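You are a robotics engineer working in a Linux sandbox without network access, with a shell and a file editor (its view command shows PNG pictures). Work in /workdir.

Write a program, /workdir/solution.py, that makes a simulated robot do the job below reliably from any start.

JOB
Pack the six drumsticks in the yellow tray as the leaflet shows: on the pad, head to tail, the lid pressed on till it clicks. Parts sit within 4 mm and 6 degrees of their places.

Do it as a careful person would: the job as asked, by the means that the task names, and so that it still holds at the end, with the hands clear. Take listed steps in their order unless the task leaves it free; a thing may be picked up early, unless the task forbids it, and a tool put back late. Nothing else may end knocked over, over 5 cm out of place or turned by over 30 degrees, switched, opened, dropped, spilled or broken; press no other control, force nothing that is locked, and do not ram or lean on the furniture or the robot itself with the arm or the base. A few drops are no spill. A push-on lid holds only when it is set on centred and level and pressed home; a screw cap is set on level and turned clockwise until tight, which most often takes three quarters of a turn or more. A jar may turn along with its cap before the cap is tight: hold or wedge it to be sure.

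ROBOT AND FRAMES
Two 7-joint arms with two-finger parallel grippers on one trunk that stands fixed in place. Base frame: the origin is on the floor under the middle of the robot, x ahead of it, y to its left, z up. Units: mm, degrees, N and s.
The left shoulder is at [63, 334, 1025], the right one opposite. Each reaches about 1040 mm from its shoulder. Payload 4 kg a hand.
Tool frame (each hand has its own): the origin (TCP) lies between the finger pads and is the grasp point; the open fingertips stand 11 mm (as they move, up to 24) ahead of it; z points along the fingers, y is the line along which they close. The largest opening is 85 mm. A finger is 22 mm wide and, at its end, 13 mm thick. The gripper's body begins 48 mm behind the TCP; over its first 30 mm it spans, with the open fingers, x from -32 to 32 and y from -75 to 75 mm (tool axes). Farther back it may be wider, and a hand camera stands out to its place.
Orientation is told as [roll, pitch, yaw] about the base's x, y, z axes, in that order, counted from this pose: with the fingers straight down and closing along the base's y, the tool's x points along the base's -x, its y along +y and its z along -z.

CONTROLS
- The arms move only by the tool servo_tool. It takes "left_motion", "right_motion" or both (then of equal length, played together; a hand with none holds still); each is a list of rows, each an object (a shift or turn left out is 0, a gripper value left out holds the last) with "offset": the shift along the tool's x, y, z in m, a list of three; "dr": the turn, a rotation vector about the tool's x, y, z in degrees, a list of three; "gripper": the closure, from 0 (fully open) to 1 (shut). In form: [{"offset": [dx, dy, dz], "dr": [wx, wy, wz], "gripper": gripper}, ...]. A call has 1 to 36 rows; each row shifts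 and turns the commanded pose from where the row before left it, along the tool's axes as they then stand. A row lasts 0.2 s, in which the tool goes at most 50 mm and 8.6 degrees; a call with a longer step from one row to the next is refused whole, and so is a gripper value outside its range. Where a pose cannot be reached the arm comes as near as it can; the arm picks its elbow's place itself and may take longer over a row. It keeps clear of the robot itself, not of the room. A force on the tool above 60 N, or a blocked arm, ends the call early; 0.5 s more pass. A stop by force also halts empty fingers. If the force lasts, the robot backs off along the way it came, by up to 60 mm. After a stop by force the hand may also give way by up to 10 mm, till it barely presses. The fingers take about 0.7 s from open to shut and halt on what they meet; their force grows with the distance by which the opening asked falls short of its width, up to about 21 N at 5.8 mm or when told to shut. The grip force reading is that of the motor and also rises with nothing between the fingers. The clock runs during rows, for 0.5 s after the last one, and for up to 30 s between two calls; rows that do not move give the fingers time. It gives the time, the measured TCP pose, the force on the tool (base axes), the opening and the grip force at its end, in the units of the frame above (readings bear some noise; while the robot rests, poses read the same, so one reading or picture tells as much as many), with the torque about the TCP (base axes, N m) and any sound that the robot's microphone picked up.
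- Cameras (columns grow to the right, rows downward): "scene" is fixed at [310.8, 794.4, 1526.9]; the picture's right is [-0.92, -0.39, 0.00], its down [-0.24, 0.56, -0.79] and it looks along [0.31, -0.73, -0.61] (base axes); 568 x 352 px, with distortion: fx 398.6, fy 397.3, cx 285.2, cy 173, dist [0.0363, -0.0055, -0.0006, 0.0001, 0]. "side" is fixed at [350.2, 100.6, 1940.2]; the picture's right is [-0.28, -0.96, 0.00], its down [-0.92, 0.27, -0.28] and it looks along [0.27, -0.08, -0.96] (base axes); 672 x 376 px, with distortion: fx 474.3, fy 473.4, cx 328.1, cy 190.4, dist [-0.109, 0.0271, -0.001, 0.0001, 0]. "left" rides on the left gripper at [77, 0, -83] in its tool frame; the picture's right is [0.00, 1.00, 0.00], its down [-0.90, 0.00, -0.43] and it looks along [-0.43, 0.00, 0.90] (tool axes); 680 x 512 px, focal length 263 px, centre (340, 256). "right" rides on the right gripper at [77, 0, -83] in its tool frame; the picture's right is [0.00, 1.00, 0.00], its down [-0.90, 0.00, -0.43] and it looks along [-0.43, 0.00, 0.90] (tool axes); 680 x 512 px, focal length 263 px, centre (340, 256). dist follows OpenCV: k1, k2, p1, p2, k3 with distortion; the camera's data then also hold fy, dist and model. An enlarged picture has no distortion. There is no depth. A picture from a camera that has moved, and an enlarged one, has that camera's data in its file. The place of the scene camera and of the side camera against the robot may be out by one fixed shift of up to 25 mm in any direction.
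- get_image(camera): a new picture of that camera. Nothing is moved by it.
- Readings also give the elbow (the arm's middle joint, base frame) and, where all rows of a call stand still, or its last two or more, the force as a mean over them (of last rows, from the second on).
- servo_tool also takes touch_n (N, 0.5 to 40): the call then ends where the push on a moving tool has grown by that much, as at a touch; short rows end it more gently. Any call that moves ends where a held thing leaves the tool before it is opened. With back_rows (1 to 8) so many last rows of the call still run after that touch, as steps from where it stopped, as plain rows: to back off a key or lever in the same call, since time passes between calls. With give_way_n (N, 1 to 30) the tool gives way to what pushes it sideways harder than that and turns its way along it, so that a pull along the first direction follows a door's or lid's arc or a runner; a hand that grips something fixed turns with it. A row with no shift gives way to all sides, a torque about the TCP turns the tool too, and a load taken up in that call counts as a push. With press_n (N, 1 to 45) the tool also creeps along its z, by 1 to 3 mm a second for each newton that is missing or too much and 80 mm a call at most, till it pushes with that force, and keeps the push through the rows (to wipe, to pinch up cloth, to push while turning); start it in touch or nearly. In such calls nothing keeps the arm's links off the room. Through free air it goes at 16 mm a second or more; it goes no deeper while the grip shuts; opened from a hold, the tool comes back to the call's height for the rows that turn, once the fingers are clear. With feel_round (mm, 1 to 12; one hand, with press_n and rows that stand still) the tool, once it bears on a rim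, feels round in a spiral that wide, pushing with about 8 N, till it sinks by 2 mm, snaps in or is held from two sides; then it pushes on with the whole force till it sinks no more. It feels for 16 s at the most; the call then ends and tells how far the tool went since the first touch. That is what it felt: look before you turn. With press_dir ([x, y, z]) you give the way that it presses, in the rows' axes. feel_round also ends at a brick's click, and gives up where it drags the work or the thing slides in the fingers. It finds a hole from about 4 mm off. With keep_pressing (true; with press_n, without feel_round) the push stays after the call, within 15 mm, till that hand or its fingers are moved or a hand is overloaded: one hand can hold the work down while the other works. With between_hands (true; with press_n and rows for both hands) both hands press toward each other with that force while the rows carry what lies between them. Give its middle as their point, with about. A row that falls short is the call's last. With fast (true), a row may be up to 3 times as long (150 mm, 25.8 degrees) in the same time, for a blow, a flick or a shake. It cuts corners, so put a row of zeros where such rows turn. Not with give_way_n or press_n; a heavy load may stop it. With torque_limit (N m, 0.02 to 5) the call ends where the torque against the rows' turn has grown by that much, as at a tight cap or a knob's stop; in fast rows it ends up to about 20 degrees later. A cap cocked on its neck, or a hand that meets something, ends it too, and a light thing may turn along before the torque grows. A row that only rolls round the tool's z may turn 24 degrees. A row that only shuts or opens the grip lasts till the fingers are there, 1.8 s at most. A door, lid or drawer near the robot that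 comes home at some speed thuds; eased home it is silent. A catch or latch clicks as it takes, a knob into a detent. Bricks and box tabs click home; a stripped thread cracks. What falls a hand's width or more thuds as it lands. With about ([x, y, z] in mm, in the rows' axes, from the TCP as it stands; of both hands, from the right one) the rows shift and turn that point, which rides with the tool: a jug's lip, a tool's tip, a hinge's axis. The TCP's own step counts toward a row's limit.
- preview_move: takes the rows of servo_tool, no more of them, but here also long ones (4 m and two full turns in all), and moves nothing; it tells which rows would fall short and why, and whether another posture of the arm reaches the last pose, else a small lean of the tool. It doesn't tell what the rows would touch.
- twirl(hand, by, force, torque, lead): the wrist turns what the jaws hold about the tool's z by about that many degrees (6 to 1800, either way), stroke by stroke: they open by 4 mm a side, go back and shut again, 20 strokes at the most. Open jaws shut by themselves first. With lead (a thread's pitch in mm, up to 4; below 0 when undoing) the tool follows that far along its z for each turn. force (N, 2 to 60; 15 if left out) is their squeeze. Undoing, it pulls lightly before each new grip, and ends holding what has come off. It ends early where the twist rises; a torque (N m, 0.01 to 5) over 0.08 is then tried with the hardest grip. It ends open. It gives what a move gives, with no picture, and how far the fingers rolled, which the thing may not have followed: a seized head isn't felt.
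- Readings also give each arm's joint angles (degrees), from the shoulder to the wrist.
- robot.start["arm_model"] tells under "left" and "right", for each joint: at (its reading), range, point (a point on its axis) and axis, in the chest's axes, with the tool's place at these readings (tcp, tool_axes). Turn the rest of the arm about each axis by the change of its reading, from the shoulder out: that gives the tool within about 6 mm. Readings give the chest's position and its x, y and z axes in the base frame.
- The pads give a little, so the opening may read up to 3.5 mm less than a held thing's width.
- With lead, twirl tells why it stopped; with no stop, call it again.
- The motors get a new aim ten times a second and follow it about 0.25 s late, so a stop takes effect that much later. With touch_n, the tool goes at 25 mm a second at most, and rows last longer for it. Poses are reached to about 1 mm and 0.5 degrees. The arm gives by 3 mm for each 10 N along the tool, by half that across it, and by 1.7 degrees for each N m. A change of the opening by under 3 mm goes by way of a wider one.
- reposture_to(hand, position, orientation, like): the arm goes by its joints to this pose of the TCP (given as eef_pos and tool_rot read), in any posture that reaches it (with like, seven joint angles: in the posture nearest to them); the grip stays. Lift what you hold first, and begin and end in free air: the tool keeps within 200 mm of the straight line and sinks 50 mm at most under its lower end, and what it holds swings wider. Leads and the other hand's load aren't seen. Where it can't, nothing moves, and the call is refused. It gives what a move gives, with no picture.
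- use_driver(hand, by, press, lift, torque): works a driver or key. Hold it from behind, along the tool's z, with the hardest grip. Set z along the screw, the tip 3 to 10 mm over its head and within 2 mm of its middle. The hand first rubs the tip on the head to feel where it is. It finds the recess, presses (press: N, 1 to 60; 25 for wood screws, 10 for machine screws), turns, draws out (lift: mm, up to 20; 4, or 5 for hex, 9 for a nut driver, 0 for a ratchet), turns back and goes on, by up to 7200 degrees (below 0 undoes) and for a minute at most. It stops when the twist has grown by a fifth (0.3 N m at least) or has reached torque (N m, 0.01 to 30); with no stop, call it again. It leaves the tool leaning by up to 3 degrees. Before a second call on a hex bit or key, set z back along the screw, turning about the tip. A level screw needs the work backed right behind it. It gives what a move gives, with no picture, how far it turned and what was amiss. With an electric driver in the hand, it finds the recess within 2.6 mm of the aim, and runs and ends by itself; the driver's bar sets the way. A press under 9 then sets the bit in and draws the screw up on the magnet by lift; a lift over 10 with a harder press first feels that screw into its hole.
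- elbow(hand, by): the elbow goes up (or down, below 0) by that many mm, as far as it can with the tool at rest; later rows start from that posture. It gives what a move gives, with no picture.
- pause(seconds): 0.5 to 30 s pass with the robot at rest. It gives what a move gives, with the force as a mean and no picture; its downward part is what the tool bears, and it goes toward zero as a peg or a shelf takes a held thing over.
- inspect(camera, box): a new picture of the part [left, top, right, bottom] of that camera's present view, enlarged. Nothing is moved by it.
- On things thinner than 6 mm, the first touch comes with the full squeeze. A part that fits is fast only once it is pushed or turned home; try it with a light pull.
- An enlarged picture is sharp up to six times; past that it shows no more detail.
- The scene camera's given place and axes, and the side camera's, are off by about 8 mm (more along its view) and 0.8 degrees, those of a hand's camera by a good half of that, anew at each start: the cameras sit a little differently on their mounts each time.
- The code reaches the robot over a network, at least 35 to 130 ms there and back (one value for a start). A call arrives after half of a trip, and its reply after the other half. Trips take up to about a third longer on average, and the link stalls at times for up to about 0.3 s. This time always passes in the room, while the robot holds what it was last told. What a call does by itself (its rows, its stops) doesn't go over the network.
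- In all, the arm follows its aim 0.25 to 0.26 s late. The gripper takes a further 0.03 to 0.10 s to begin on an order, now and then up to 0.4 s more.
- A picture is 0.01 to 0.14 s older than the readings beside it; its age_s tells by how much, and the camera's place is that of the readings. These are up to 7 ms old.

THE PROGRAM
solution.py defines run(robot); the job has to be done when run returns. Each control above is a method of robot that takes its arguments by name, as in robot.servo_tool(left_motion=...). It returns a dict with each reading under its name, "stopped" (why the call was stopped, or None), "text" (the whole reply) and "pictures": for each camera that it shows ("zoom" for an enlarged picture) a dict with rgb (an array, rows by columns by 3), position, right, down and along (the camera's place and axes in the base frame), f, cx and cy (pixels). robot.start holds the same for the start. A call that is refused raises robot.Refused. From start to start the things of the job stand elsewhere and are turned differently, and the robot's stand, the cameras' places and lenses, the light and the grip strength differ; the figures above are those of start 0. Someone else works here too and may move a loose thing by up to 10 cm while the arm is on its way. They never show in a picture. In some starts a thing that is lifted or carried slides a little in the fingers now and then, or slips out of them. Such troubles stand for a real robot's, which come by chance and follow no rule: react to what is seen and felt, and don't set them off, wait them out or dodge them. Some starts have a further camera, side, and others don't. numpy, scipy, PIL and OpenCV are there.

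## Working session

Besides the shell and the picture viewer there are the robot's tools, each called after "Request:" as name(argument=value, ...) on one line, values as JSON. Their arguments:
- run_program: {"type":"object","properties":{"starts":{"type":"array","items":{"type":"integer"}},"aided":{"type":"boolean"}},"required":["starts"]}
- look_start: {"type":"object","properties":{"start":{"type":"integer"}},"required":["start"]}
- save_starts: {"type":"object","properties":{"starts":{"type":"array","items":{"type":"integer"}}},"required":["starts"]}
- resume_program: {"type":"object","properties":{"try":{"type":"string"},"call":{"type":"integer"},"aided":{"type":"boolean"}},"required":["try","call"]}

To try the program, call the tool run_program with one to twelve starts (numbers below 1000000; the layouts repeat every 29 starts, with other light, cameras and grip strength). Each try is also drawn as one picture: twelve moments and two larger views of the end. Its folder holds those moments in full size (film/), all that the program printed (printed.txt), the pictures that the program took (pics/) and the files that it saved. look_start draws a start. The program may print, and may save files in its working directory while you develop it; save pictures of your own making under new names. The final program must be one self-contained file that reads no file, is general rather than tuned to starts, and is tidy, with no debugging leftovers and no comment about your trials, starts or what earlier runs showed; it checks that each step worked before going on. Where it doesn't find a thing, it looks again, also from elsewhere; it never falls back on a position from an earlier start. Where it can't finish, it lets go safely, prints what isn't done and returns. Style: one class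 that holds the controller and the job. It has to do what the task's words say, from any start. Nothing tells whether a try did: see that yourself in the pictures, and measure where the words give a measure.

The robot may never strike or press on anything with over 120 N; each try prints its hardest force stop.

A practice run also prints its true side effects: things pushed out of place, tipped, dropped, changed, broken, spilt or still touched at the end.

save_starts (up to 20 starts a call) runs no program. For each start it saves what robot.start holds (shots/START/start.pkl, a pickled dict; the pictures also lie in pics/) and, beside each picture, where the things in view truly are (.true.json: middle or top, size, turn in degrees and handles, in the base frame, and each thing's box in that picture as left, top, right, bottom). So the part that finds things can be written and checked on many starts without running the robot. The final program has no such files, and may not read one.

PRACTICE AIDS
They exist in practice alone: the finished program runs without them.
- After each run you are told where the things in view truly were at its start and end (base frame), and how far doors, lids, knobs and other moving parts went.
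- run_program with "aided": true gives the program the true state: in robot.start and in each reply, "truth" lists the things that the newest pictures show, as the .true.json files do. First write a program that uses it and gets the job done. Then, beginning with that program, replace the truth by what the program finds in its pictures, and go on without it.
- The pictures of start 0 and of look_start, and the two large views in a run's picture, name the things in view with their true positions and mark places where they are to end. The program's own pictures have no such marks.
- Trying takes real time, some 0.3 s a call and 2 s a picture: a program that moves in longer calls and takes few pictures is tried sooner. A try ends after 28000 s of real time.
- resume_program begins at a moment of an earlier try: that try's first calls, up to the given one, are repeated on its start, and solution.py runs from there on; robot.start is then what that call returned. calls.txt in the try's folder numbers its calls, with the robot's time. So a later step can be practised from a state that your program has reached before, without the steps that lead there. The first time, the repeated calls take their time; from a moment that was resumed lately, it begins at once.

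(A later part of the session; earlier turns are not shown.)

```bash
cd /workdir && sed -n 330,760p dev/sol.py
```

```text
            detour = back / (12 if loaded else 200)     # a load should stay over the counter
            ways.append((max(spare - room.min(), 0) + 100 * max(strain.max() - 1, 0) + detour, poses))
        return min(ways, key=lambda way: way[0])[1]

    @staticmethod
    def rows(start, poses):
        steps = (gap(a, b) for a, b in zip([start, *poses], poses))
        return [{'offset': (step[:3] / 1000).tolist(), 'dr': step[3:].tolist()} for step in steps]

    def follow(self, hand, poses, **limits):
        """Goes through the poses; False if something stopped the arm or it fell short."""
        self.parked.discard(hand)
        rows = self.rows(self.tool(hand), poses)
        for first in range(0, len(rows), 36):
            if first and not near(self.tool(hand), poses[first - 1], 15, 6):
                return False
            if self.call('servo_tool', **{f'{hand}_motion': rows[first:first + 36]}, **limits)['stopped']:
                return False
        return True

    def can_follow(self, hand, poses):
        try:
            reply = self.robot.preview_move(**{f'{hand}_motion': self.rows(self.tool(hand), poses)})
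        except self.robot.Refused:
            return False
        return 'fall short' not in reply['text']

    def glide(self, hand, goal, stride=15, **limits):
        """A short, straight move."""
        start = self.tool(hand)
        step = gap(start, goal)
        shares = self.shares(norm(step[:3]), 2 * norm(step[3:]), stride)
        return self.follow(hand, [start @ nudge(share * step) for share in shares], **limits)

    def settle(self, hand, goal, touch=5):
        """Goes to the goal gently and exactly; False if the hand meets something."""
        for _ in range(4):
            if near(self.tool(hand), goal, 0.7, 0.4):
                break
            if not self.glide(hand, goal, stride=5, touch_n=touch):
                return False
        return True

    def travel(self, hand, goal):
        """A long move through free air; tells whether the hand got there."""
        done = self.follow(hand, self.route(hand, self.tool(hand), self.roll(hand), goal, self.load))
        return done and near(self.tool(hand), goal, 10, 4)

    def park(self, hand):
        """Takes the hand out of the way and eases the arm's posture."""
        if hand in self.parked:
            return
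        position = np.array([400, 400 * SIDES[hand], 1120.0])
        home = frame(position, pointing(180, (0, 0)))
        self.travel(hand, home)
        joints = self.state[f'{hand}_joint angles']
        if joints[1] < 0 or abs(joints[4]) > 25 or not near(self.tool(hand), home, 15, 5):
            try:
                self.call('reposture_to', hand=hand, position=position.tolist(),
                          orientation=[0, 0, 180], like=EASY_JOINTS)
            except self.robot.Refused:
                pass
        self.parked.add(hand)

    @staticmethod
    def other(hand):
        return 'left' if hand == 'right' else 'right'

    def make_way(self, hand):
        self.park(self.other(hand))

    # ------------------------------------------------------------------------------ seeing

    def look(self, hand):
        """A picture of the hand's camera, with its colours balanced and the gripper masked."""
        shot = self.robot.get_image(camera=hand)['pictures'][hand]
        axes = Rotation.from_matrix(np.array([shot['right'], shot['down'], shot['along']]).T)
        rgb = cv2.GaussianBlur(shot['rgb'].astype(np.float32), (0, 0), 0.8)
        if hand not in self.balance:
            self.balance[hand] = self.grey_balance(rgb)
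        rgb = np.minimum(rgb * self.balance[hand], 255 * self.balance[hand].min())
        r, g, b = rgb.transpose(2, 0, 1)
        yellow = np.minimum(r, g) - b
        picture = Record(hand=hand, given=frame(shot['position'], axes.as_matrix()), rgb=rgb,
                         f=shot['f'], centre=np.array([shot['cx'], shot['cy']]) - 0.5,
                         channels=np.dstack([yellow, rgb.min(2), r - g, r - b, r, yellow / (r + 20)]),
                         tints=self.tints(rgb), clear=np.ones(r.shape, np.float32))
        self.bias[hand] = (picture.given @ inv(CAMERA) - self.reading(hand))[:3, 3]
        half, tip = self.opening(hand) / 2, fingertip(self.opening(hand))
        pieces = (box((-11, 10), (half, half + 8), (tip, tip - 38)),
                  box((-12, 12), (half + 5, half + 16), (tip - 22, tip - 45)),
                  np.vstack([box((12,), (half + 8, half + 20), (tip - 38,)),
                             box((-7, 9), (half + 38,), (tip - 50, tip - 62))]),
                  np.vstack([box((19,), (half - 2, half + 14), (tip - 42,)), box((19,), (6, 36), (-80,))]),
                  box((13,), (half / 2 + 28, 110), (-54, -80)),
                  box((11,), (0, 50), (-47, -85)))
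        for piece, side in product(pieces, (1, -1)):
            self.cover(picture, moved(self.tool(hand), piece * (1, side, 1)))
        return picture

    @staticmethod
    def grey_balance(rgb):
        """The gains of red, green and blue that make the commonest pale colour grey."""
        colours, gains = rgb[(rgb.min(2) > 30) & (rgb.max(2) < 240)], np.ones(3, np.float32)
        for paleness in (0.3, 0.5, 0.7, 0.8, 0.85, 0.85):
            grey = colours[(colours * gains).min(1) > paleness * (colours * gains).max(1)]
            if len(grey):
                gains = np.median(grey.mean(1, keepdims=True) / grey, axis=0)
        return gains

    @staticmethod
    def tints(rgb):
        """How much each pixel has each thing's colour, from 0 to 1."""
        r, g, b = rgb.transpose(2, 0, 1) / (rgb.max(2) + 10)
        white, pale = rgb.min(2), np.min([r, g, b], axis=0)
        skin = np.min([(r - b - 0.03) / 0.12, (r - g - 0.35 * (r - b)) / 0.03, (0.55 - r + g) / 0.1], axis=0)
        glare = (rgb[..., 0] > 0.98 * rgb.max()) & (pale > 0.65)     # may hide any pale colour
        values = {'tray': (np.minimum(r, g) - b - 0.12) / 0.25,
                  'pad': np.minimum(white / np.percentile(white, 97), (pale - 0.45) / 0.2),
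                  'lid': (r - np.maximum(g, b) - 0.25) / 0.25,
                  'drumstick': np.maximum(skin, 0.4 * glare)}
        return {kind: value.clip(0, 1).astype(np.float32) for kind, value in values.items()}

    def camera(self, picture):
        return frame(self.shift[picture.hand]) @ picture.given @ self.mount[picture.hand]

    def project(self, picture, points):
        """Pixels of points; those behind the camera land far outside the picture."""
        local = moved(inv(self.camera(picture)), points)
        pixels = picture.f * local[..., :2] / np.maximum(local[..., 2:], 1) + picture.centre
        return np.where(local[..., 2:] > 1, pixels.clip(-9000, 9000), -9000).astype(np.float32)

    def cover(self, picture, points):
        """Masks the part of a picture that a body with these corners hides."""
        hull = cv2.convexHull(self.project(picture, points).round().astype(np.int32))
        cv2.fillConvexPoly(picture.clear, hull, 0)
        cv2.polylines(picture.clear, [hull], True, 0, 3)

    @staticmethod
    def outline(kind, eye):
        """A thing's outline as seen from a point in its frame: points, normals and edge colours."""
        if kind == 'drumstick':
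            facing = (SKIN_NORMALS * (SKIN - eye)).sum(-1)
            both = np.dstack([SKIN, SKIN_NORMALS])
            found = []
            for a, b in ((np.s_[:-1], np.s_[1:]), (np.s_[:, :-1], np.s_[:, 1:])):
                turns = facing[a] * facing[b] < 0
                share = facing[a][turns] / (facing[a][turns] - facing[b][turns])
                found.append(both[a][turns] + share[:, None] * (both[b][turns] - both[a][turns]))
            found = np.vstack(found)
            return found[:, :3], unit(found[:, 3:]), np.tile(SKIN_EDGE, (len(found), 1))
        if kind == 'lid':
            x, y = np.divide(LABEL, 2)
            top, line, corner = LID[2], y - STRIPE, 2
            edges = [((-x, line), (-x, -y), LABEL_EDGE), ((-x, -y), (x, -y), LABEL_EDGE),
                     ((x, -y), (x, line), LABEL_EDGE), ((x, line), (x, y), RED_EDGE),
                     ((x, y), (-x, y), RED_EDGE), ((-x, y), (-x, line), RED_EDGE),
                     ((-x, line), (x, line), RED_EDGE)]
        else:
            size, colour, corner = (TRAY, YELLOW_EDGE, 14) if kind == 'tray' else (PAD, WHITE_EDGE, 3)
            x, y, top = np.divide(size, (2, 2, 1))
            corners = [(-x, -y), (x, -y), (x, y), (-x, y)]
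            edges = [(corners[side - 1], corners[side], colour) for side in range(4)]
        points, normals, colours = [], [], []
        for start, end, colour in edges:
            start, end = np.r_[start, top], np.r_[end, top]
            length, along = norm(end - start), unit(end - start)
            if kind == 'tray' and (eye - start) @ np.cross(along, UP) > 0:
                start[2] = top / 2
            stations = np.linspace(corner, length - corner, int(8 + length / 8))
            points.append(start + np.outer(stations, along))
            normals += [unit(np.cross(along, eye - start))] * len(stations)
            colours += [colour] * len(stations)
        return np.vstack(points), np.array(normals), np.array(colours)

    def trace(self, kind, pose, pictures, offsets):
        """For the outline's points in view: the edge strength at offsets across the outline,
        how a step of the pose shifts them, how exact they are and the tint inside them.
        Also the share in view."""
        traces, in_view = [], 0
        for picture in pictures:
            eye = (inv(pose) @ self.camera(picture))[:3, 3]
            points, normals, colours = self.outline(kind, eye)
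            pixels = self.project(picture, moved(pose, points[:, None] + offsets[:, None] * normals[:, None]))
            clear = cv2.remap(picture.clear, pixels, None, cv2.INTER_LINEAR) > 0.99
            shown = clear[:, len(offsets) // 2]
            if shown.mean() < 0.2:
                continue
            grain = norm(points - eye, axis=1) / picture.f
            blur = max(0.8 * np.median(grain) / TRACE_STEP, 1)
            values = cv2.remap(picture.channels, pixels, None, cv2.INTER_LINEAR, None, cv2.BORDER_REPLICATE)
            fall = -4 * blur * ndimage.gaussian_filter1d(values, blur, axis=1, order=1, mode='nearest')
            strength = (fall[..., :5] * colours[:, None]).max(2)
            slack = 0.3 + 0.7 * grain
            if kind == 'tray':
                # Shade inside the tray dims its yellow without paling it. Where the camera sees
                # a wall from outside, the outline may lie anywhere between its top and its foot.
                strength = np.minimum(strength, 500 * fall[..., 5])
                slack += 18 * np.maximum(-normals[:, 2], 0)
            strength = strength.clip(0) * clear
            levers = np.hstack([normals, np.radians(np.cross(points, normals))])
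            tint = cv2.remap(picture.tints[kind], pixels[:, :1], None, cv2.INTER_LINEAR)[:, 0]
            traces.append((strength[shown], levers[shown], slack[shown], tint[shown]))
            in_view = max(in_view, shown.mean())
        return [np.concatenate(column) for column in zip(*traces)], in_view

    def fit(self, kind, guess, pictures, spread):
        """The pose near the guess whose outline lies best on the pictures' edges, with the share
        of the outline that edges support and the weight of each of its degrees of freedom."""
        result = Record(pose=guess, support=0, in_view=0)
        for search in (1, 0.4, 0):
            middle = int((4 + 2 * search * (spread[:3].max() + spread[3:].max())) / TRACE_STEP)
            offsets = np.arange(-middle, middle + 1) * TRACE_STEP
            traces, in_view = self.trace(kind, result.pose, pictures, offsets)
            if not traces:
                return Record(pose=guess, support=0, in_view=0)
            strength, levers, slack, tint = traces
            peaks = strength >= ndimage.maximum_filter1d(strength, 5, axis=1)
            edges = peaks * strength ** 2 / (strength ** 2 + 12 ** 2)
            strayed = gap(guess, result.pose)
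            step = self.best_step(edges, levers, search, strayed, spread) if search else np.zeros(6)
            for width in (3, 3, 2.5, 2, 2, 1.5, 1.5, 1.5):
                misses = (offsets - (levers @ step)[:, None]) / (width * slack[:, None])
                pull = edges * np.exp(-0.5 * misses ** 2)
                weights = OUTLINE_TRUST[kind] * pull.max(1) / slack ** 2
                weight = levers.T @ (weights[:, None] * levers)
                step = np.linalg.solve(weight + np.diag(spread ** -2.0),
                                       levers.T @ (weights * offsets[pull.argmax(1)]) - strayed / spread ** 2)
            result = Record(pose=result.pose @ nudge(step), support=pull.max(1).mean(),
                            in_view=in_view, weight=weight)
        if kind in ('pad', 'drumstick'):
            result.support *= min(tint.mean() / 0.35, 1)
        elif kind == 'lid':
            result.support *= 1.15     # makes up for the low weight of the label's white edges
        return result

    def refit(self, kind, guess, pictures, spread, others=()):
        """Fits a thing that is most likely at the guess; other poses must fit clearly better."""
        best = self.fit(kind, guess, pictures, spread / 4)
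        everything = (guess, *others)
        for starts, scale, enough in ((others, 0.4, 0.92), (everything, 1, 0.85), (everything, 2.5, 0.8)):
            if starts and best.support < enough:
                fit = max((self.fit(kind, start, pictures, spread * scale) for start in starts),
                          key=lambda fit: fit.support)
                best = fit if fit.support > best.support + 0.05 else best
        return best

    def locate(self, kind, guess, pictures, spread=LYING):
        """Fits a lying part. A drumstick that lies about upright may have rolled a little."""
        base = self.upright(guess) if kind == 'drumstick' else guess
        if np.abs(slopes(base)).max() < 4:
            base = self.level(base)
        if kind != 'drumstick':
            return self.refit(kind, base, pictures, spread)
        first, *others = sorted(ROLLS, key=lambda angle: abs(wrap(angle - self.twist(guess))))
        others = [self.rolled(base, angle) for angle in others if max(abs(angle), abs(first)) < 45]
        return self.refit(kind, self.rolled(base, first), pictures, spread, others)

    @staticmethod
    def level(pose):
        return flat(*pose[:3, 3], heading(pose[:, 0]))

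    @staticmethod
    def twist(pose):
        """The angle by which a drumstick lies rolled."""
        return np.degrees(np.arctan2(*(pose @ SPINE)[2, 1:3]))

    def rolled(self, pose, angle):
        """A drumstick's pose if it lay rolled by this angle. It lies higher on its narrow side."""
        now = self.twist(pose)
        rise = 5 * (np.sin(np.radians(angle)) ** 2 - np.sin(np.radians(now)) ** 2)
        return raised(pose @ SPINE @ frame(rotation=turn((angle - now, 0, 0))) @ inv(SPINE), rise)

    def upright(self, pose):
        return self.rolled(pose, 0)

    def laid_flat(self, pose):
        """A drumstick's pose if it lay level and upright with its head where it is."""
        upright = self.upright(pose)
        level = self.level(upright)
        return frame((upright @ SPINE - level @ SPINE)[:3, 3]) @ level

    def best_step(self, edges, levers, search, strayed, spread):
        """Tries many steps of a pose, ever closer to the best, for the one that meets most edges."""
        points, middle = np.arange(len(edges)), edges.shape[1] // 2
        steps = np.zeros((1, 6))
        for scale in (1, 0.4, 0.2, 0.1):
            jitter = self.random.normal(size=(1200, 6)) * spread * search * scale
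            steps = np.vstack([steps, np.resize(steps, jitter.shape) + jitter])
            width = max(middle * scale / 10, 2)
            field = ndimage.maximum_filter1d(edges, int(2 * width) | 1, axis=1)
            field = ndimage.gaussian_filter1d(field, width, axis=1)
            columns = np.rint(steps @ levers.T / TRACE_STEP + middle).astype(int).clip(0, 2 * middle)
            score = field[points, columns].mean(1) - 0.004 * (((strayed + steps) / spread) ** 2).sum(1)
            steps = steps[np.argsort(-score)[:20]]
        return steps[0]

    def spot(self, kind, picture, height):
        """Scores and rough poses of the places where a thing standing at this height may be."""
        cell = 3
        points, _, colours = self.outline(kind, np.array([0, 0, 1e4]))
        if kind == 'lid':
            points = points[colours @ RED_EDGE > 0]
        points = points[np.argsort(heading(points - points.mean(0)))]
        xs, ys = np.meshgrid(np.arange(330, 1050, cell), np.arange(-810, 810, cell))
        ground = np.dstack([xs, ys, np.full(xs.shape, height + points[:, 2].mean())])
        tint = picture.tints[kind] * picture.clear
        view = cv2.remap(tint, self.project(picture, ground), None, cv2.INTER_LINEAR)
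        half = int(norm(points[:, :2], axis=1).max() / cell) + 5
        yaws, scores = np.arange(0, 360 if kind in ('drumstick', 'lid') else 180, 10), []
        for yaw in yaws:
            shape = np.zeros((2 * half + 1, 2 * half + 1), np.uint8)
            corners = moved(flat(0, 0, 0, yaw), points)[:, :2] / cell + half
            cv2.fillPoly(shape, [np.rint(corners).astype(np.int32)], 1)
            inside = shape - cv2.erode(shape, np.ones((15, 15)))
            around = cv2.dilate(shape, np.ones((7, 7))) - shape
            scores.append(cv2.filter2D(view, -1, inside / inside.sum() - around / around.sum(),
                                       borderType=cv2.BORDER_CONSTANT))
        best, turned = np.max(scores, axis=0), np.argmax(scores, axis=0)
        in_sight = norm((ground - self.camera(picture)[:3, 3])[..., :2], axis=2) < SIGHT
        peaks = (best >= ndimage.maximum_filter(best, 11)) & (best > 0.15) & in_sight
        return [(score, flat(x, y, height, yaw))
                for score, x, y, yaw in zip(best[peaks], xs[peaks], ys[peaks], yaws[turned[peaks]])]

    def find(self, kind, pictures, heights, known=(), wanted=1):
        """Fits of up to so many things of this kind that aren't known yet, the surest first."""
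        hints = [hint for picture, height in product(pictures, heights)
                 for hint in self.spot(kind, picture, height)
                 if self.room(hint[1], np.zeros((1, 3))) > 0]
        tried, fits, found = [], [], []
        for score, pose in sorted(hints, key=lambda hint: -hint[0]):
            plain = [fit.pose for fit in fits if fit.merit > 0.95]
            if len(tried) == 50 or len(plain) == wanted:
                break
            if self.among(pose, tried, 10) or self.among(pose, [*known, *plain], 20):
                continue
            tried.append(pose)
            fit = self.fit(kind, pose, pictures, ROUGH)
            if kind != 'tray' and self.sure(fit, 0.45) and not self.among(fit.pose, [*known, *plain], 25):
                fit = self.locate(kind, fit.pose, pictures, FALLEN)
            if self.sure(fit, 0.7) and not self.among(fit.pose, [*known, *plain], 25):
                fit.merit = fit.support * min(fit.in_view / 0.8, 1) + score / 4
                fits.append(fit)
        for fit in sorted(fits, key=lambda fit: -fit.merit):
            if not self.among(fit.pose, [other.pose for other in found], 25):
                found.append(fit)
        return found[:wanted]

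    @staticmethod
    def among(pose, poses, distance):
        """Whether one of the poses lies near this one and along the same line."""
        return any(norm((pose - other) @ (0, 0, 15, 1)) < distance and abs(pose[:, 0] @ other[:, 0]) > 0.95
                   for other in poses)

    @staticmethod
    def sure(fit, support=0.55, in_view=0.45):
        return fit.support > support and fit.in_view > in_view

    def find_leaflet(self, pictures):
        """Finds the plane of the leaflet's face by matching its print between pictures."""
        sift, rays, cloud = cv2.SIFT_create(2000), [], [np.zeros((0, 3))]
        for picture in pictures:
            grey = picture.rgb.mean(2).astype(np.uint8)
            marks, looks = sift.detectAndCompute(grey, picture.clear.astype(np.uint8))
            pixels = (cv2.KeyPoint_convert(marks) - picture.centre) / picture.f
            camera = self.camera(picture)
            rays.append((camera[:3, 3], unit(np.c_[pixels, np.ones(len(marks))] @ camera[:3, :3].T), looks))
        for (eye, ways, looks), (other_eye, other_ways, other_looks) in zip(rays, rays[1:]):
            pairs = np.array([(best.queryIdx, best.trainIdx)
                              for best, second in cv2.BFMatcher().knnMatch(looks, other_looks, k=2)
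                              if best.distance < 0.8 * second.distance], int).reshape(-1, 2)
            a, b = ways[pairs[:, 0]], other_ways[pairs[:, 1]]
            across = np.cross(a, b)
            depth = (np.cross(other_eye - eye, b) * across).sum(1) / ((across ** 2).sum(1) + 1e-9)
            meet = (np.abs(unit(across) @ (other_eye - eye)) < 5) & (depth > 150) & (depth < 900)
            cloud.append(eye + depth[meet, None] * a[meet])
        cloud = np.vstack(cloud)
        cloud = cloud[cloud[:, 2] > self.counter + 20]
        if len(cloud) < 20:
            return False
        trios = cloud[self.random.integers(len(cloud), size=(2000, 3))]
        normals = unit(np.cross(trios[:, 1] - trios[:, 0], trios[:, 2] - trios[:, 0]))
        on_plane = np.abs(np.einsum('tpi,ti->tp', cloud - trios[:, :1], normals)) < 4
        face = cloud[on_plane[np.argmax(on_plane.sum(1) * (np.abs(normals[:, 0]) > 0.6))]]
        if len(face) < 15:
            return False
        axes = np.linalg.svd(face - face.mean(0), full_matrices=False)[2].T
        self.leaflet = frame(face.mean(0), axes * -np.sign(axes[0, 2]))
        return True

    # ------------------------------------------------------------------- knowing the scene

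    def sweep(self):
        """Pictures of the counter from a row of stations, which differ from sweep to sweep."""
        x, y, z = ((450, 0, 1130), (500, 70, 1080), (410, -60, 1160))[self.surveys % 3]
        self.surveys += 1
        pictures = []
        for hand, side in SIDES.items():
            self.make_way(hand)
            for station in (400, 230, 60)[::side]:
                self.travel(hand, frame((x + 60, side * (station + y), z), pointing(180, (0, -35))))
                pictures.append(self.look(hand))
        return pictures

    def vantages(self, hand, pose, size):
        """Tool poses from which the hand's camera sees the whole of a box from above."""
        count = 6000
        x, y, z = np.divide(size, (2, 2, 1))
        eyes = moved(pose, self.random.uniform((15 - x, 10 - y, 190), (x - 15, y - 10, 300), (count, 3)))
        axes = pointing(self.random.uniform(-180, 180, count), self.random.uniform(-35, 35, (count, 2)))
        poses = frame(eyes - axes @ CAMERA[:3, 3], axes)
        corners = moved(inv(poses @ CAMERA) @ pose, box((-x, x), (-y, y), (z,)))
        right, down = np.moveaxis(corners[..., :2] / corners[..., 2:], -1, 0)
        framed = ((np.abs(right) < 1.15) & (down > -0.85) & (down < 0.3)).all(1) & ((down < 0.1).sum(1) > 2)
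        return poses[framed & (self.effort(hand, poses) < 7) & (poses[:, 2, 3] > self.counter + 115)]

    def views(self, hand, pose, size, count=2):
        """Pictures of a box from above, one after the other and each from somewhere else."""
        poses = self.vantages(hand, pose, size)
        if len(poses) < 5:
            hand = self.other(hand)
            poses = self.vantages(hand, pose, size)
        eyes = (poses @ CAMERA)[:, :3, 3]
        costs = norm(eyes - pose[:3, 3] - 170 * UP, axis=1)
        for _ in range(min(count, len(poses))):
            self.make_way(hand)
            best = np.argmin(costs + np.abs(self.posture(hand, poses).roll - self.roll(hand)) / 2)
            costs += 3 * np.maximum(90 - norm((eyes - eyes[best])[:, :2], axis=1), 0)
            self.travel(hand, poses[best])
            yield self.look(hand)
```

```bash
cd /workdir && sed -n 760,1150p dev/sol.py
```

```text
    def calibrate(self, hand):
        """Finds how the camera sits on its mount, by views of the tray from many sides."""
        self.make_way(hand)
        poses = self.vantages(hand, self.tray, TRAY)
        if len(poses) < 6:
            return False
        traits = np.hstack([poses[:, :3, :3].reshape(-1, 9), poses[:, :3, 3] / 150])
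        chosen = [0]
        for _ in range(6):
            chosen.append(norm(traits[:, None] - traits[chosen], axis=2).min(1).argmax())
        poses = poses[chosen[1:]]
        views = []
        for pose in poses[np.argsort(self.posture(hand, poses).roll)]:
            self.travel(hand, pose)
            picture = self.look(hand)
            fit = self.fit('tray', self.tray, [picture], np.array([8, 8, 8, 1, 1, 2]))
            if not self.sure(fit, 0.8):
                fit = max([fit] + self.find('tray', [picture], COUNTER_HEIGHTS), key=lambda fit: fit.support)
            if not self.sure(fit, 0.8):
                continue
            if not near(fit.pose, self.tray, 30, 6):
                views.clear()
            self.tray = flat(*fit.pose[:3, 3], heading(fit.pose[:, 0]))
            views.append((picture.given, inv(self.camera(picture)) @ fit.pose,
                          np.linalg.cholesky(fit.weight + 1e-6 * np.eye(6)).T))
        if len(views) < 5:
            return False

        def misfit(values):
            mount, tray = nudge(values[:6]), flat(*values[6:])
            return np.concatenate([root @ gap(given @ mount @ seen, tray) for given, seen, root in views]
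                                  + [values[:6] / (8, 8, 8, 1, 1, 1)])

        best = least_squares(misfit, np.r_[np.zeros(6), self.tray[:3, 3], heading(self.tray[:, 0])])
        if norm(best.fun) > 15:
            return False
        self.mount[hand], self.tray = nudge(best.x[:6]), flat(*best.x[6:])
        self.counter = self.tray[2, 3]
        return True

    def track_tray(self, picture, seek=True):
        """Measures the tray anew; if it isn't where it was, seeks it in the whole picture."""
        fit = self.refit('tray', self.tray, [picture], STANDING)
        if seek and not self.sure(fit, 0.65):
            fit = max([fit] + self.find('tray', [picture], [self.counter]), key=lambda fit: fit.support)
        if fit.support < 0.5:
            return False
        step = gap(self.tray, self.standing(fit.pose))
        if not seek or norm(step) < 5:
            step *= np.diag(fit.weight) > 4     # only the directions that the picture shows well
        self.tray = self.tray @ nudge(step)
        return True

    def standing(self, tray):
        """The tray's pose on the counter, with the same end called its front as before."""
        before = heading(self.tray[:, 0])
        return flat(*tray[:2, 3], self.counter, before + wrap(2 * (heading(tray[:, 0]) - before)) / 2)

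    def places(self, kind):
        return [self.tray @ STEPS[index].place for index in self.packed if STEPS[index].kind == kind]

    def take_stock(self, kind, pictures, heights=(8,)):
        """Brings the list of loose parts up to date, as far as the pictures show them."""
        seen, unseen, wanted = [], [], len(self.open_steps(kind))
        for pose in self.loose[kind]:
            fit = self.locate(kind, pose, pictures)
            if fit.in_view < 0.7:
                unseen.append(pose)
            elif self.sure(fit, 0.7) and not self.among(fit.pose, seen + self.places(kind), 20):
                seen.append(fit.pose)
        known = seen + [pose for pose in unseen if not self.among(pose, seen, 25)]
        if len(known) < wanted:
            fits = self.find(kind, pictures, self.counter + np.array(heights),
                             known + self.places(kind), wanted - len(known))
            known += [fit.pose for fit in fits]
        self.loose[kind] = known[:wanted]

    def seek(self, hand, kind, point):
        """Looks for a part that fell or went missing near this point."""
        pictures = list(self.views(hand, flat(*point[:2], self.counter, 0), (170, 170, 30)))
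        self.take_stock(kind, pictures, FALLEN_HEIGHTS)

    def survey(self, kind):
        """Looks over the whole counter for the tray and the loose parts of one kind."""
        pictures = self.sweep()
        for fit in self.find('tray', pictures, [self.counter]):
            if not near(fit.pose, self.tray, 5):
                self.tray = self.standing(fit.pose)
        self.take_stock(kind, pictures, heights=(4, 24))

    def get_bearings(self):
        """Finds the tray and the leaflet, calibrates both cameras and finds the parts."""
        for _ in range(3):
            pictures = self.sweep()
            trays = [fit for picture in pictures for fit in self.find('tray', [picture], COUNTER_HEIGHTS)]
            if not trays:
                continue
            tray = max(trays, key=lambda fit: fit.support * fit.in_view).pose
            self.tray, self.counter = flat(*tray[:3, 3], heading(tray[:, 0])), tray[2, 3]
            if not self.find_leaflet(pictures):
                continue
            seen = {}
            for hand in ('right', 'left'):
                if self.calibrate(hand) or self.calibrate(hand):
                    seen[hand] = self.tray[:3, 3]
            if len(seen) == 2:
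                apart = seen['left'] - seen['right']
                self.shift['right'] = apart if norm(apart) < 4 else apart * UP
                self.find_leaflet(pictures)
                for kind in PARTS:
                    self.take_stock(kind, pictures)
                self.examined = [self.upright(pose) for pose in self.loose['drumstick']]
                return True
        return False

    def refind(self, kind, pose, picture):
        """Measures a loose part anew and puts the list right; None if it isn't there."""
        self.loose[kind] = others = [other for other in self.loose[kind] if other is not pose]
        fit = self.locate(kind, pose, [picture])
        if self.sure(fit, 0.6, in_view=0.35) and not self.among(fit.pose, others + self.places(kind), 20):
            others.append(fit.pose)
            return fit.pose
        self.take_stock(kind, [picture])
        self.lost_at = pose[:3, 3]
        return None

    def examine(self, hand, pose):
        """Views a drumstick from above and from both sides to tell how it lies rolled."""
        sides = (self.laid_flat(pose) @ frame((0, y, 0)) for y in (120, 0, -120))
        pictures = [picture for side in sides for picture in self.views(hand, side, (150, 290, 36), 1)]
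        fits = (self.fit('drumstick', self.rolled(pose, angle), pictures, ROLLED) for angle in ROLLS)
        best = max(fits, key=lambda fit: fit.support)
        self.loose['drumstick'] = [other for other in self.loose['drumstick'] if other is not pose]
        if self.sure(best) or best.in_view < 0.45:
            self.examined.append(best.pose if self.sure(best) else pose)
            self.loose['drumstick'].append(self.examined[-1])
        else:
            self.take_stock('drumstick', pictures, FALLEN_HEIGHTS)

    def examine_moved(self, hand):
        for _ in STEPS:
            doubtful = [pose for pose in self.loose['drumstick']
                        if not any(near(pose, other, 8, 12) for other in self.examined)]
            if doubtful:
                self.examine(hand, doubtful[0])

    def review(self, hand):
        """Looks into the tray and notes which of the parts put there sit in their places."""
        indices = [index for index in range(min(self.begun, len(STEPS) - 1)) if index or self.begun == 1]
        pictures, fits = [], {}
        for picture in self.views(hand, self.tray, TRAY):
            before = self.tray
            if not self.track_tray(picture):
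                continue
            pictures = pictures + [picture] if near(before, self.tray, 2) else [picture]
            fits = {index: self.locate(STEPS[index].kind, self.tray @ STEPS[index].place, pictures)
                    for index in indices}
            if all(self.in_place(index, fit) for index, fit in fits.items()):
                break
        self.packed -= set(fits)
        self.packed |= {index for index, fit in fits.items() if self.in_place(index, fit)}
        for index, fit in fits.items():
            kind = STEPS[index].kind
            if index not in self.packed:
                print(f'Part {index + 1}, a {kind}, is not in its place yet.')
            if self.sure(fit, 0.5 if index in self.packed else 0.65):
                self.loose[kind] = [pose for pose in self.loose[kind] if not self.among(pose, [fit.pose], 20)]
                if not self.among(fit.pose, self.places(kind), 15):
                    self.loose[kind].append(fit.pose)
                    if kind == 'drumstick' and near(self.tray @ STEPS[index].place, fit.pose, 6, 6):
                        self.examined.append(fit.pose)
        return bool(pictures)

    def in_place(self, index, fit):
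        kind, place = STEPS[index].kind, self.tray @ STEPS[index].place
        return (self.sure(fit, 0.5) and near(place, fit.pose, *PARTS[kind].tolerance)
                and (kind != 'pad' or self.jut(fit.pose, place).max() < PLAY - 0.4))

    # ---------------------------------------------------------------------------- planning

    def open_steps(self, kind):
        return [index for index, step in enumerate(STEPS) if step.kind == kind and index not in self.packed]

    def things(self, but=None):
        """The kinds and poses of the tray and of all parts but one."""
        return [('tray', self.tray), *(('drumstick', pose) for pose in self.places('drumstick')),
                *((kind, pose) for kind in PARTS for pose in self.loose[kind] if pose is not but)]

    def relief(self, things):
        """A function that gives the height of these things, or of the counter, at points."""
        def cells(points):
            return tuple(np.moveaxis((points[..., :2] / 2 + (0, 450)).clip(0, 899).astype(int), -1, 0))

        points = np.vstack([moved(pose, SURFACES[kind]) for kind, pose in things])
        heights = np.full((900, 900), self.counter)
        np.maximum.at(heights, cells(points), points[:, 2])
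        heights = cv2.dilate(heights, np.ones((3, 3)))
        return lambda points: heights[cells(points)]

    def surroundings(self, kind, pose):
        """The relief of what lies round a part and of the ground under a drumstick."""
        ground = [('ground', self.laid_flat(pose))] if kind == 'drumstick' and self.lies_flat(pose) else []
        return self.relief(self.things(but=pose) + ground)

    def overlaps(self, kind, pose, relief, share=0.1):
        """Whether, seen from above, more than this share of a part lies over the relief's things."""
        return (relief(moved(pose, SURFACES[kind])) > self.counter).mean() > share

    def over_tray(self, kind, pose):
        return self.overlaps(kind, pose, self.relief([('tray', self.tray)]), 0.05)

    @staticmethod
    def headroom(tools, opening, relief, sweep=0):
        """How much higher the tool must be for its fingers to clear the relief, also if each
        closes by a further sweep."""
        finger = np.vstack([box((-9, -3, 3, 9), np.arange(1 - sweep, 10, 4), (0, -10, -20)), (0, 38, -50)])
        finger += (0, opening / 2, fingertip(opening))
        points = moved(tools, np.vstack([finger, finger * (1, -1, 1)]))
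        return (relief(points) - points[..., 2]).max(-1).clip(0)

    def wall_room(self, kind, tools):
        """How much higher the tool must be for its fingers not to pinch the tray's wall."""
        return self.headroom(tools, PARTS[kind].width, self.relief([('tray', self.tray)]), sweep=8)

    @staticmethod
    def grasps(kind):
        """The tool's poses in a part's frame that hold it, and what each costs."""
        part = PARTS[kind]
        choices = [(*hold, flip, pitch, roll) for hold in part.holds
                   for flip, pitch, roll in box((0, 180), part.pitches, part.rolls)]
        holds, (flip, pitch, roll) = np.array(choices)[:, :3], np.array(choices)[:, 3:].T
        axes = pointing(flip, np.c_[roll, pitch])
        uphill = np.clip(20 * axes[:, 2, :1], -6, 6) * axes[..., 0]
        positions = holds + uphill - (fingertip(part.width) - part.bite) * axes[..., 2]
        costs = norm(holds - part.holds[0], axis=1) / 2
        if kind == 'drumstick':
            # The camera sees it best from over its head, unless the head then hides the knob.
            costs += np.where(flip, 4, 3 * np.maximum(-pitch - 10, 0))
        return frame(positions, axes), costs

    def options(self, kind, pose, targets, extra=0):
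        """The best ways in which one hand can carry a part from this pose to one of the targets."""
        grasps, costs = self.grasps(kind)
        jobs = []
        for hand, target, way in product(SIDES, targets, (0,) if kind == 'drumstick' else (0, 180)):
            target = target @ flat(0, 0, 0, way)
            stops = np.array([raised(end, height) @ grasps for end in (pose, target) for height in (0, LIFT)])
            pitch, roll = np.moveaxis(slopes(stops), -1, 0)
            totals = (costs + extra + (np.abs(pitch) + np.abs(roll) + 0.15 * roll ** 2).mean(0)
                      + self.effort(hand, stops).max(0) + 4 * (hand in self.parked))
            jobs += [new_job(kind, hand, pose, grasps[best], target, totals[best])
                     for best in np.argsort(totals)[:4] if np.isfinite(totals[best])]
        return jobs

    def least_cost(self, kind, pose, target):
        return min([job.cost for job in self.options(kind, pose, [target])], default=np.inf)

    def jobs(self, kind, pose, targets, shape=None):
        """The options for a part, counting what lies beside it and the grasps that failed before.
        With a shape, the part is handled as if that were its pose, and keeps its tilt against it."""
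        shape = pose if shape is None else shape
        part, tools, tilt = PARTS[kind], shape @ self.grasps(kind)[0], inv(shape) @ pose
        relief, wall = self.surroundings(kind, pose), self.wall_room(kind, tools)
        beside = [self.headroom(tools, opening, relief) for opening in (part.width, part.opening)]
        lift = np.max([wall, *beside], axis=0)
        extra = np.where(wall > part.spare + 3, np.inf, 2 * lift + 100 * (lift > part.spare + 1))
        for miss in self.misses[-3:]:
            apart = norm(tools[:, :3, 3] - miss[:3, 3], axis=1)
            parallel = tools[:, :3, 2] @ miss[:3, 2] > 0.99
            extra += 60 * (apart < 40 if kind == 'pad' else (apart < 12) & parallel)
        return [changed(job, pose=pose, grasp=inv(tilt) @ job.grasp, target=job.target @ tilt)
                for job in self.options(kind, shape, targets, extra)]

    def lies_flat(self, pose):
        upright = self.upright(pose)
        return abs(slopes(upright)[0]) < 5 and upright[2, 3] < self.counter + TRAY_FLOOR + 5

    def free_rests(self, kind, pose=None):
        """The places outside the tray where a part can be put down, with room to take it again."""
        rests, margins = list(self.rests[kind]), [0]
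        if kind == 'drumstick':
            if pose is not None and self.lies_flat(pose):
                rests.append(self.laid_flat(pose))
            rests, margins = rests + [rest @ flat(0, 0, 0, 180) for rest in rests], [-28, 0, 28]
        relief = self.relief(self.things(but=pose))
        return [rest for rest in rests if (pose is None or not near(rest, pose, 15, 15))
                and not any(self.overlaps(kind, rest @ frame((0, y, 0)), relief, 0.01) for y in margins)]

    def set_aside(self, kind, pose, rests=None):
        """The options for putting a part down at a rest: righted as far as may be, or as it lies."""
        rests = rests or self.free_rests(kind, pose)
        if kind != 'drumstick' or pose[2, 2] > 0.99:
            return self.jobs(kind, pose, rests)
        back = np.clip(self.twist(pose), -RIGHTING, RIGHTING)
        return (self.jobs(kind, pose, rests, self.rolled(pose, back))
                + [changed(job, cost=job.cost + max(4 * abs(back) - 30, 90))
                   for job in self.jobs(kind, pose, rests, self.laid_flat(pose))])

    def on_floor(self, pose):
        return flat(*pose[:2, 3], self.counter + TRAY_FLOOR, heading(pose[:, 0]))

    @staticmethod
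    def jut(pose, place):
        """How far each end of the pad sticks out of a place, sideways or lengthways."""
        ends = np.outer((-1, 1), (PAD[0] / 2, 0, 0))
        return (np.abs(moved(inv(place) @ pose, ends)) - np.abs(ends))[:, :2].max(1)

    @staticmethod
    def standing_on(point, yaw, lean, opening=STRADDLE):
        """The tool's pose with its fingertips at this point, on either side of it."""
        return frame(point, turn((0, 0, yaw)) @ pointing(0, (0, lean))) @ frame((0, 0, -fingertip(opening)))

    def slides(self, pose, target, along=None):
        """The options for sliding the pad: under the fingertips or, this far along it, between them."""
        jobs = []
        for hand, yaw, lean in product(SIDES, (0, 180), range(-20, 21, 5)):
            if along is None:
                way, grasp = 'under', self.standing_on(PAD[2] * UP, yaw + 90, lean)
            else:
                way, grasp = 'between', self.standing_on((along, 0, 0), yaw, lean)
            cost = abs(lean) + self.effort(hand, target @ grasp) + 4 * (hand in self.parked)
            jobs.append(new_job('pad', hand, pose, grasp, target, cost, sliding=way))
        return jobs

    def slides_home(self, pose, target):
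        """The options for the pad inside the tray, where it lies too flat to be lifted: it goes
        between the fingertips where it sticks out of its recess and they have room beside it."""
        target = min((target @ flat(0, 0, 0, way) for way in (0, 180)), key=lambda end: norm(gap(pose, end)))
        out = self.jut(pose, target) > PLAY
        along = 60 * (out @ (-1, 1))
        tool = self.on_floor(pose) @ self.standing_on((along, 0, 0), 0, 0)
        between = out.any() and self.headroom(tool, STRADDLE, self.relief([('tray', self.tray)])) < 3
        return [changed(job, place=inv(self.tray) @ target)
                for job in self.slides(pose, target, along if between else None)]

    def slides_clear(self, pose):
        """The options for drawing the pad away from what leaves the fingers no room beside it."""
        relief = self.relief(self.things(but=pose))
        ends = [frame(side * 25 * self.level(pose)[:3, 1]) @ pose for side in (1, -1)]
        clearest = min(ends, key=lambda end: (relief(moved(end, SURFACES['pad'])).mean(),
                                              norm((end - self.tray)[:2, 3])))
        return self.slides(pose, clearest)

    def pushes(self, kind, pose):
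        """The options for pushing the tray away from a drumstick whose head lies against it on
        the outside, where it leaves a finger no room."""
        head = (inv(self.tray) @ pose @ SPINE)[:3, 3]
        outside = np.abs(head[:2]) - np.divide(TRAY[:2], 2)
        axis = np.argmax(outside)
        across, along = np.sign(head[axis]) * np.eye(3)[axis], np.eye(3)[1 - axis]
        target = self.tray @ frame(-min(49 - outside[axis], 28) * across)
        total = self.pushed + (target - self.tray)[:3, 3]
        if kind != 'drumstick' or not 0 < outside[axis] < 40 or norm(total) > 42:
            return []
        relief, jobs, reach = self.relief(self.things()), [], min(TRAY[1 - axis] / 2 - 15, 75)
        for station, yaw, lean in product(np.linspace(-reach, reach, 21), (0, 180), (-10, 0, 10)):
            point = (TRAY[axis] / 2 + 11 + STANDOFF) * across + station * along + (TRAY[2] - 6) * UP
            grasp = self.standing_on(point, yaw + 90 * axis, lean, NARROW)
            tools = np.array([self.tray, raised(self.tray, LIFT), target]) @ grasp
            if self.headroom(tools[0], NARROW, relief) < 1:
                missed = sum(near(tools[0], miss, 15) for miss in self.misses[-3:])
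                cost = PUSH + abs(station) + abs(lean) + 60 * missed
                jobs += [new_job(kind, hand, self.tray, grasp, target @ frame(-STANDOFF * across),
                                 cost + self.effort(hand, tools).max(), sliding='tray') for hand in SIDES]
        return jobs

    def routes_in(self, kind, pose, target):
        """The options for getting a part to the target: at once, or by way of a rest, as a
        drumstick must go that lies rolled or out of easy reach or must be gripped aslant."""
        rolled = kind == 'drumstick' and abs(self.twist(pose)) > 15
        jobs = [changed(job, place=inv(self.tray) @ job.target) for job in self.jobs(kind, pose, [target])
                if not rolled and abs(slopes(job.grasp)[1]) < 17]
        cost = min([job.cost for job in jobs], default=np.inf)
        if kind == 'pad' and cost > self.least_cost(kind, pose, target) + 55:
            return jobs + self.slides_clear(pose)
        if cost > RELAY:
            for rest in self.free_rests(kind, pose):
                onward = RELAY + min(self.least_cost(kind, rest, target), 200 if rolled else np.inf)
                jobs += [changed(job, cost=job.cost + onward) for job in self.set_aside(kind, pose, [rest])]
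            jobs += self.pushes(kind, pose)
        return jobs

    def choose(self, index):
        """The next job: clearing what is in the step's way, else the easiest for the step that
        also leaves easy parts for the steps after it."""
        step = STEPS[index]
        target, poses = self.tray @ step.place, self.loose[step.kind]
        strays = [(kind, pose) for kind in PARTS for pose in self.loose[kind] if self.over_tray(kind, pose)]
        for kind, pose in sorted(strays, key=lambda stray: -stray[1][2, 3]):
            if kind != step.kind or kind == 'lid' or kind == 'drumstick' and not self.lies_flat(pose):
```

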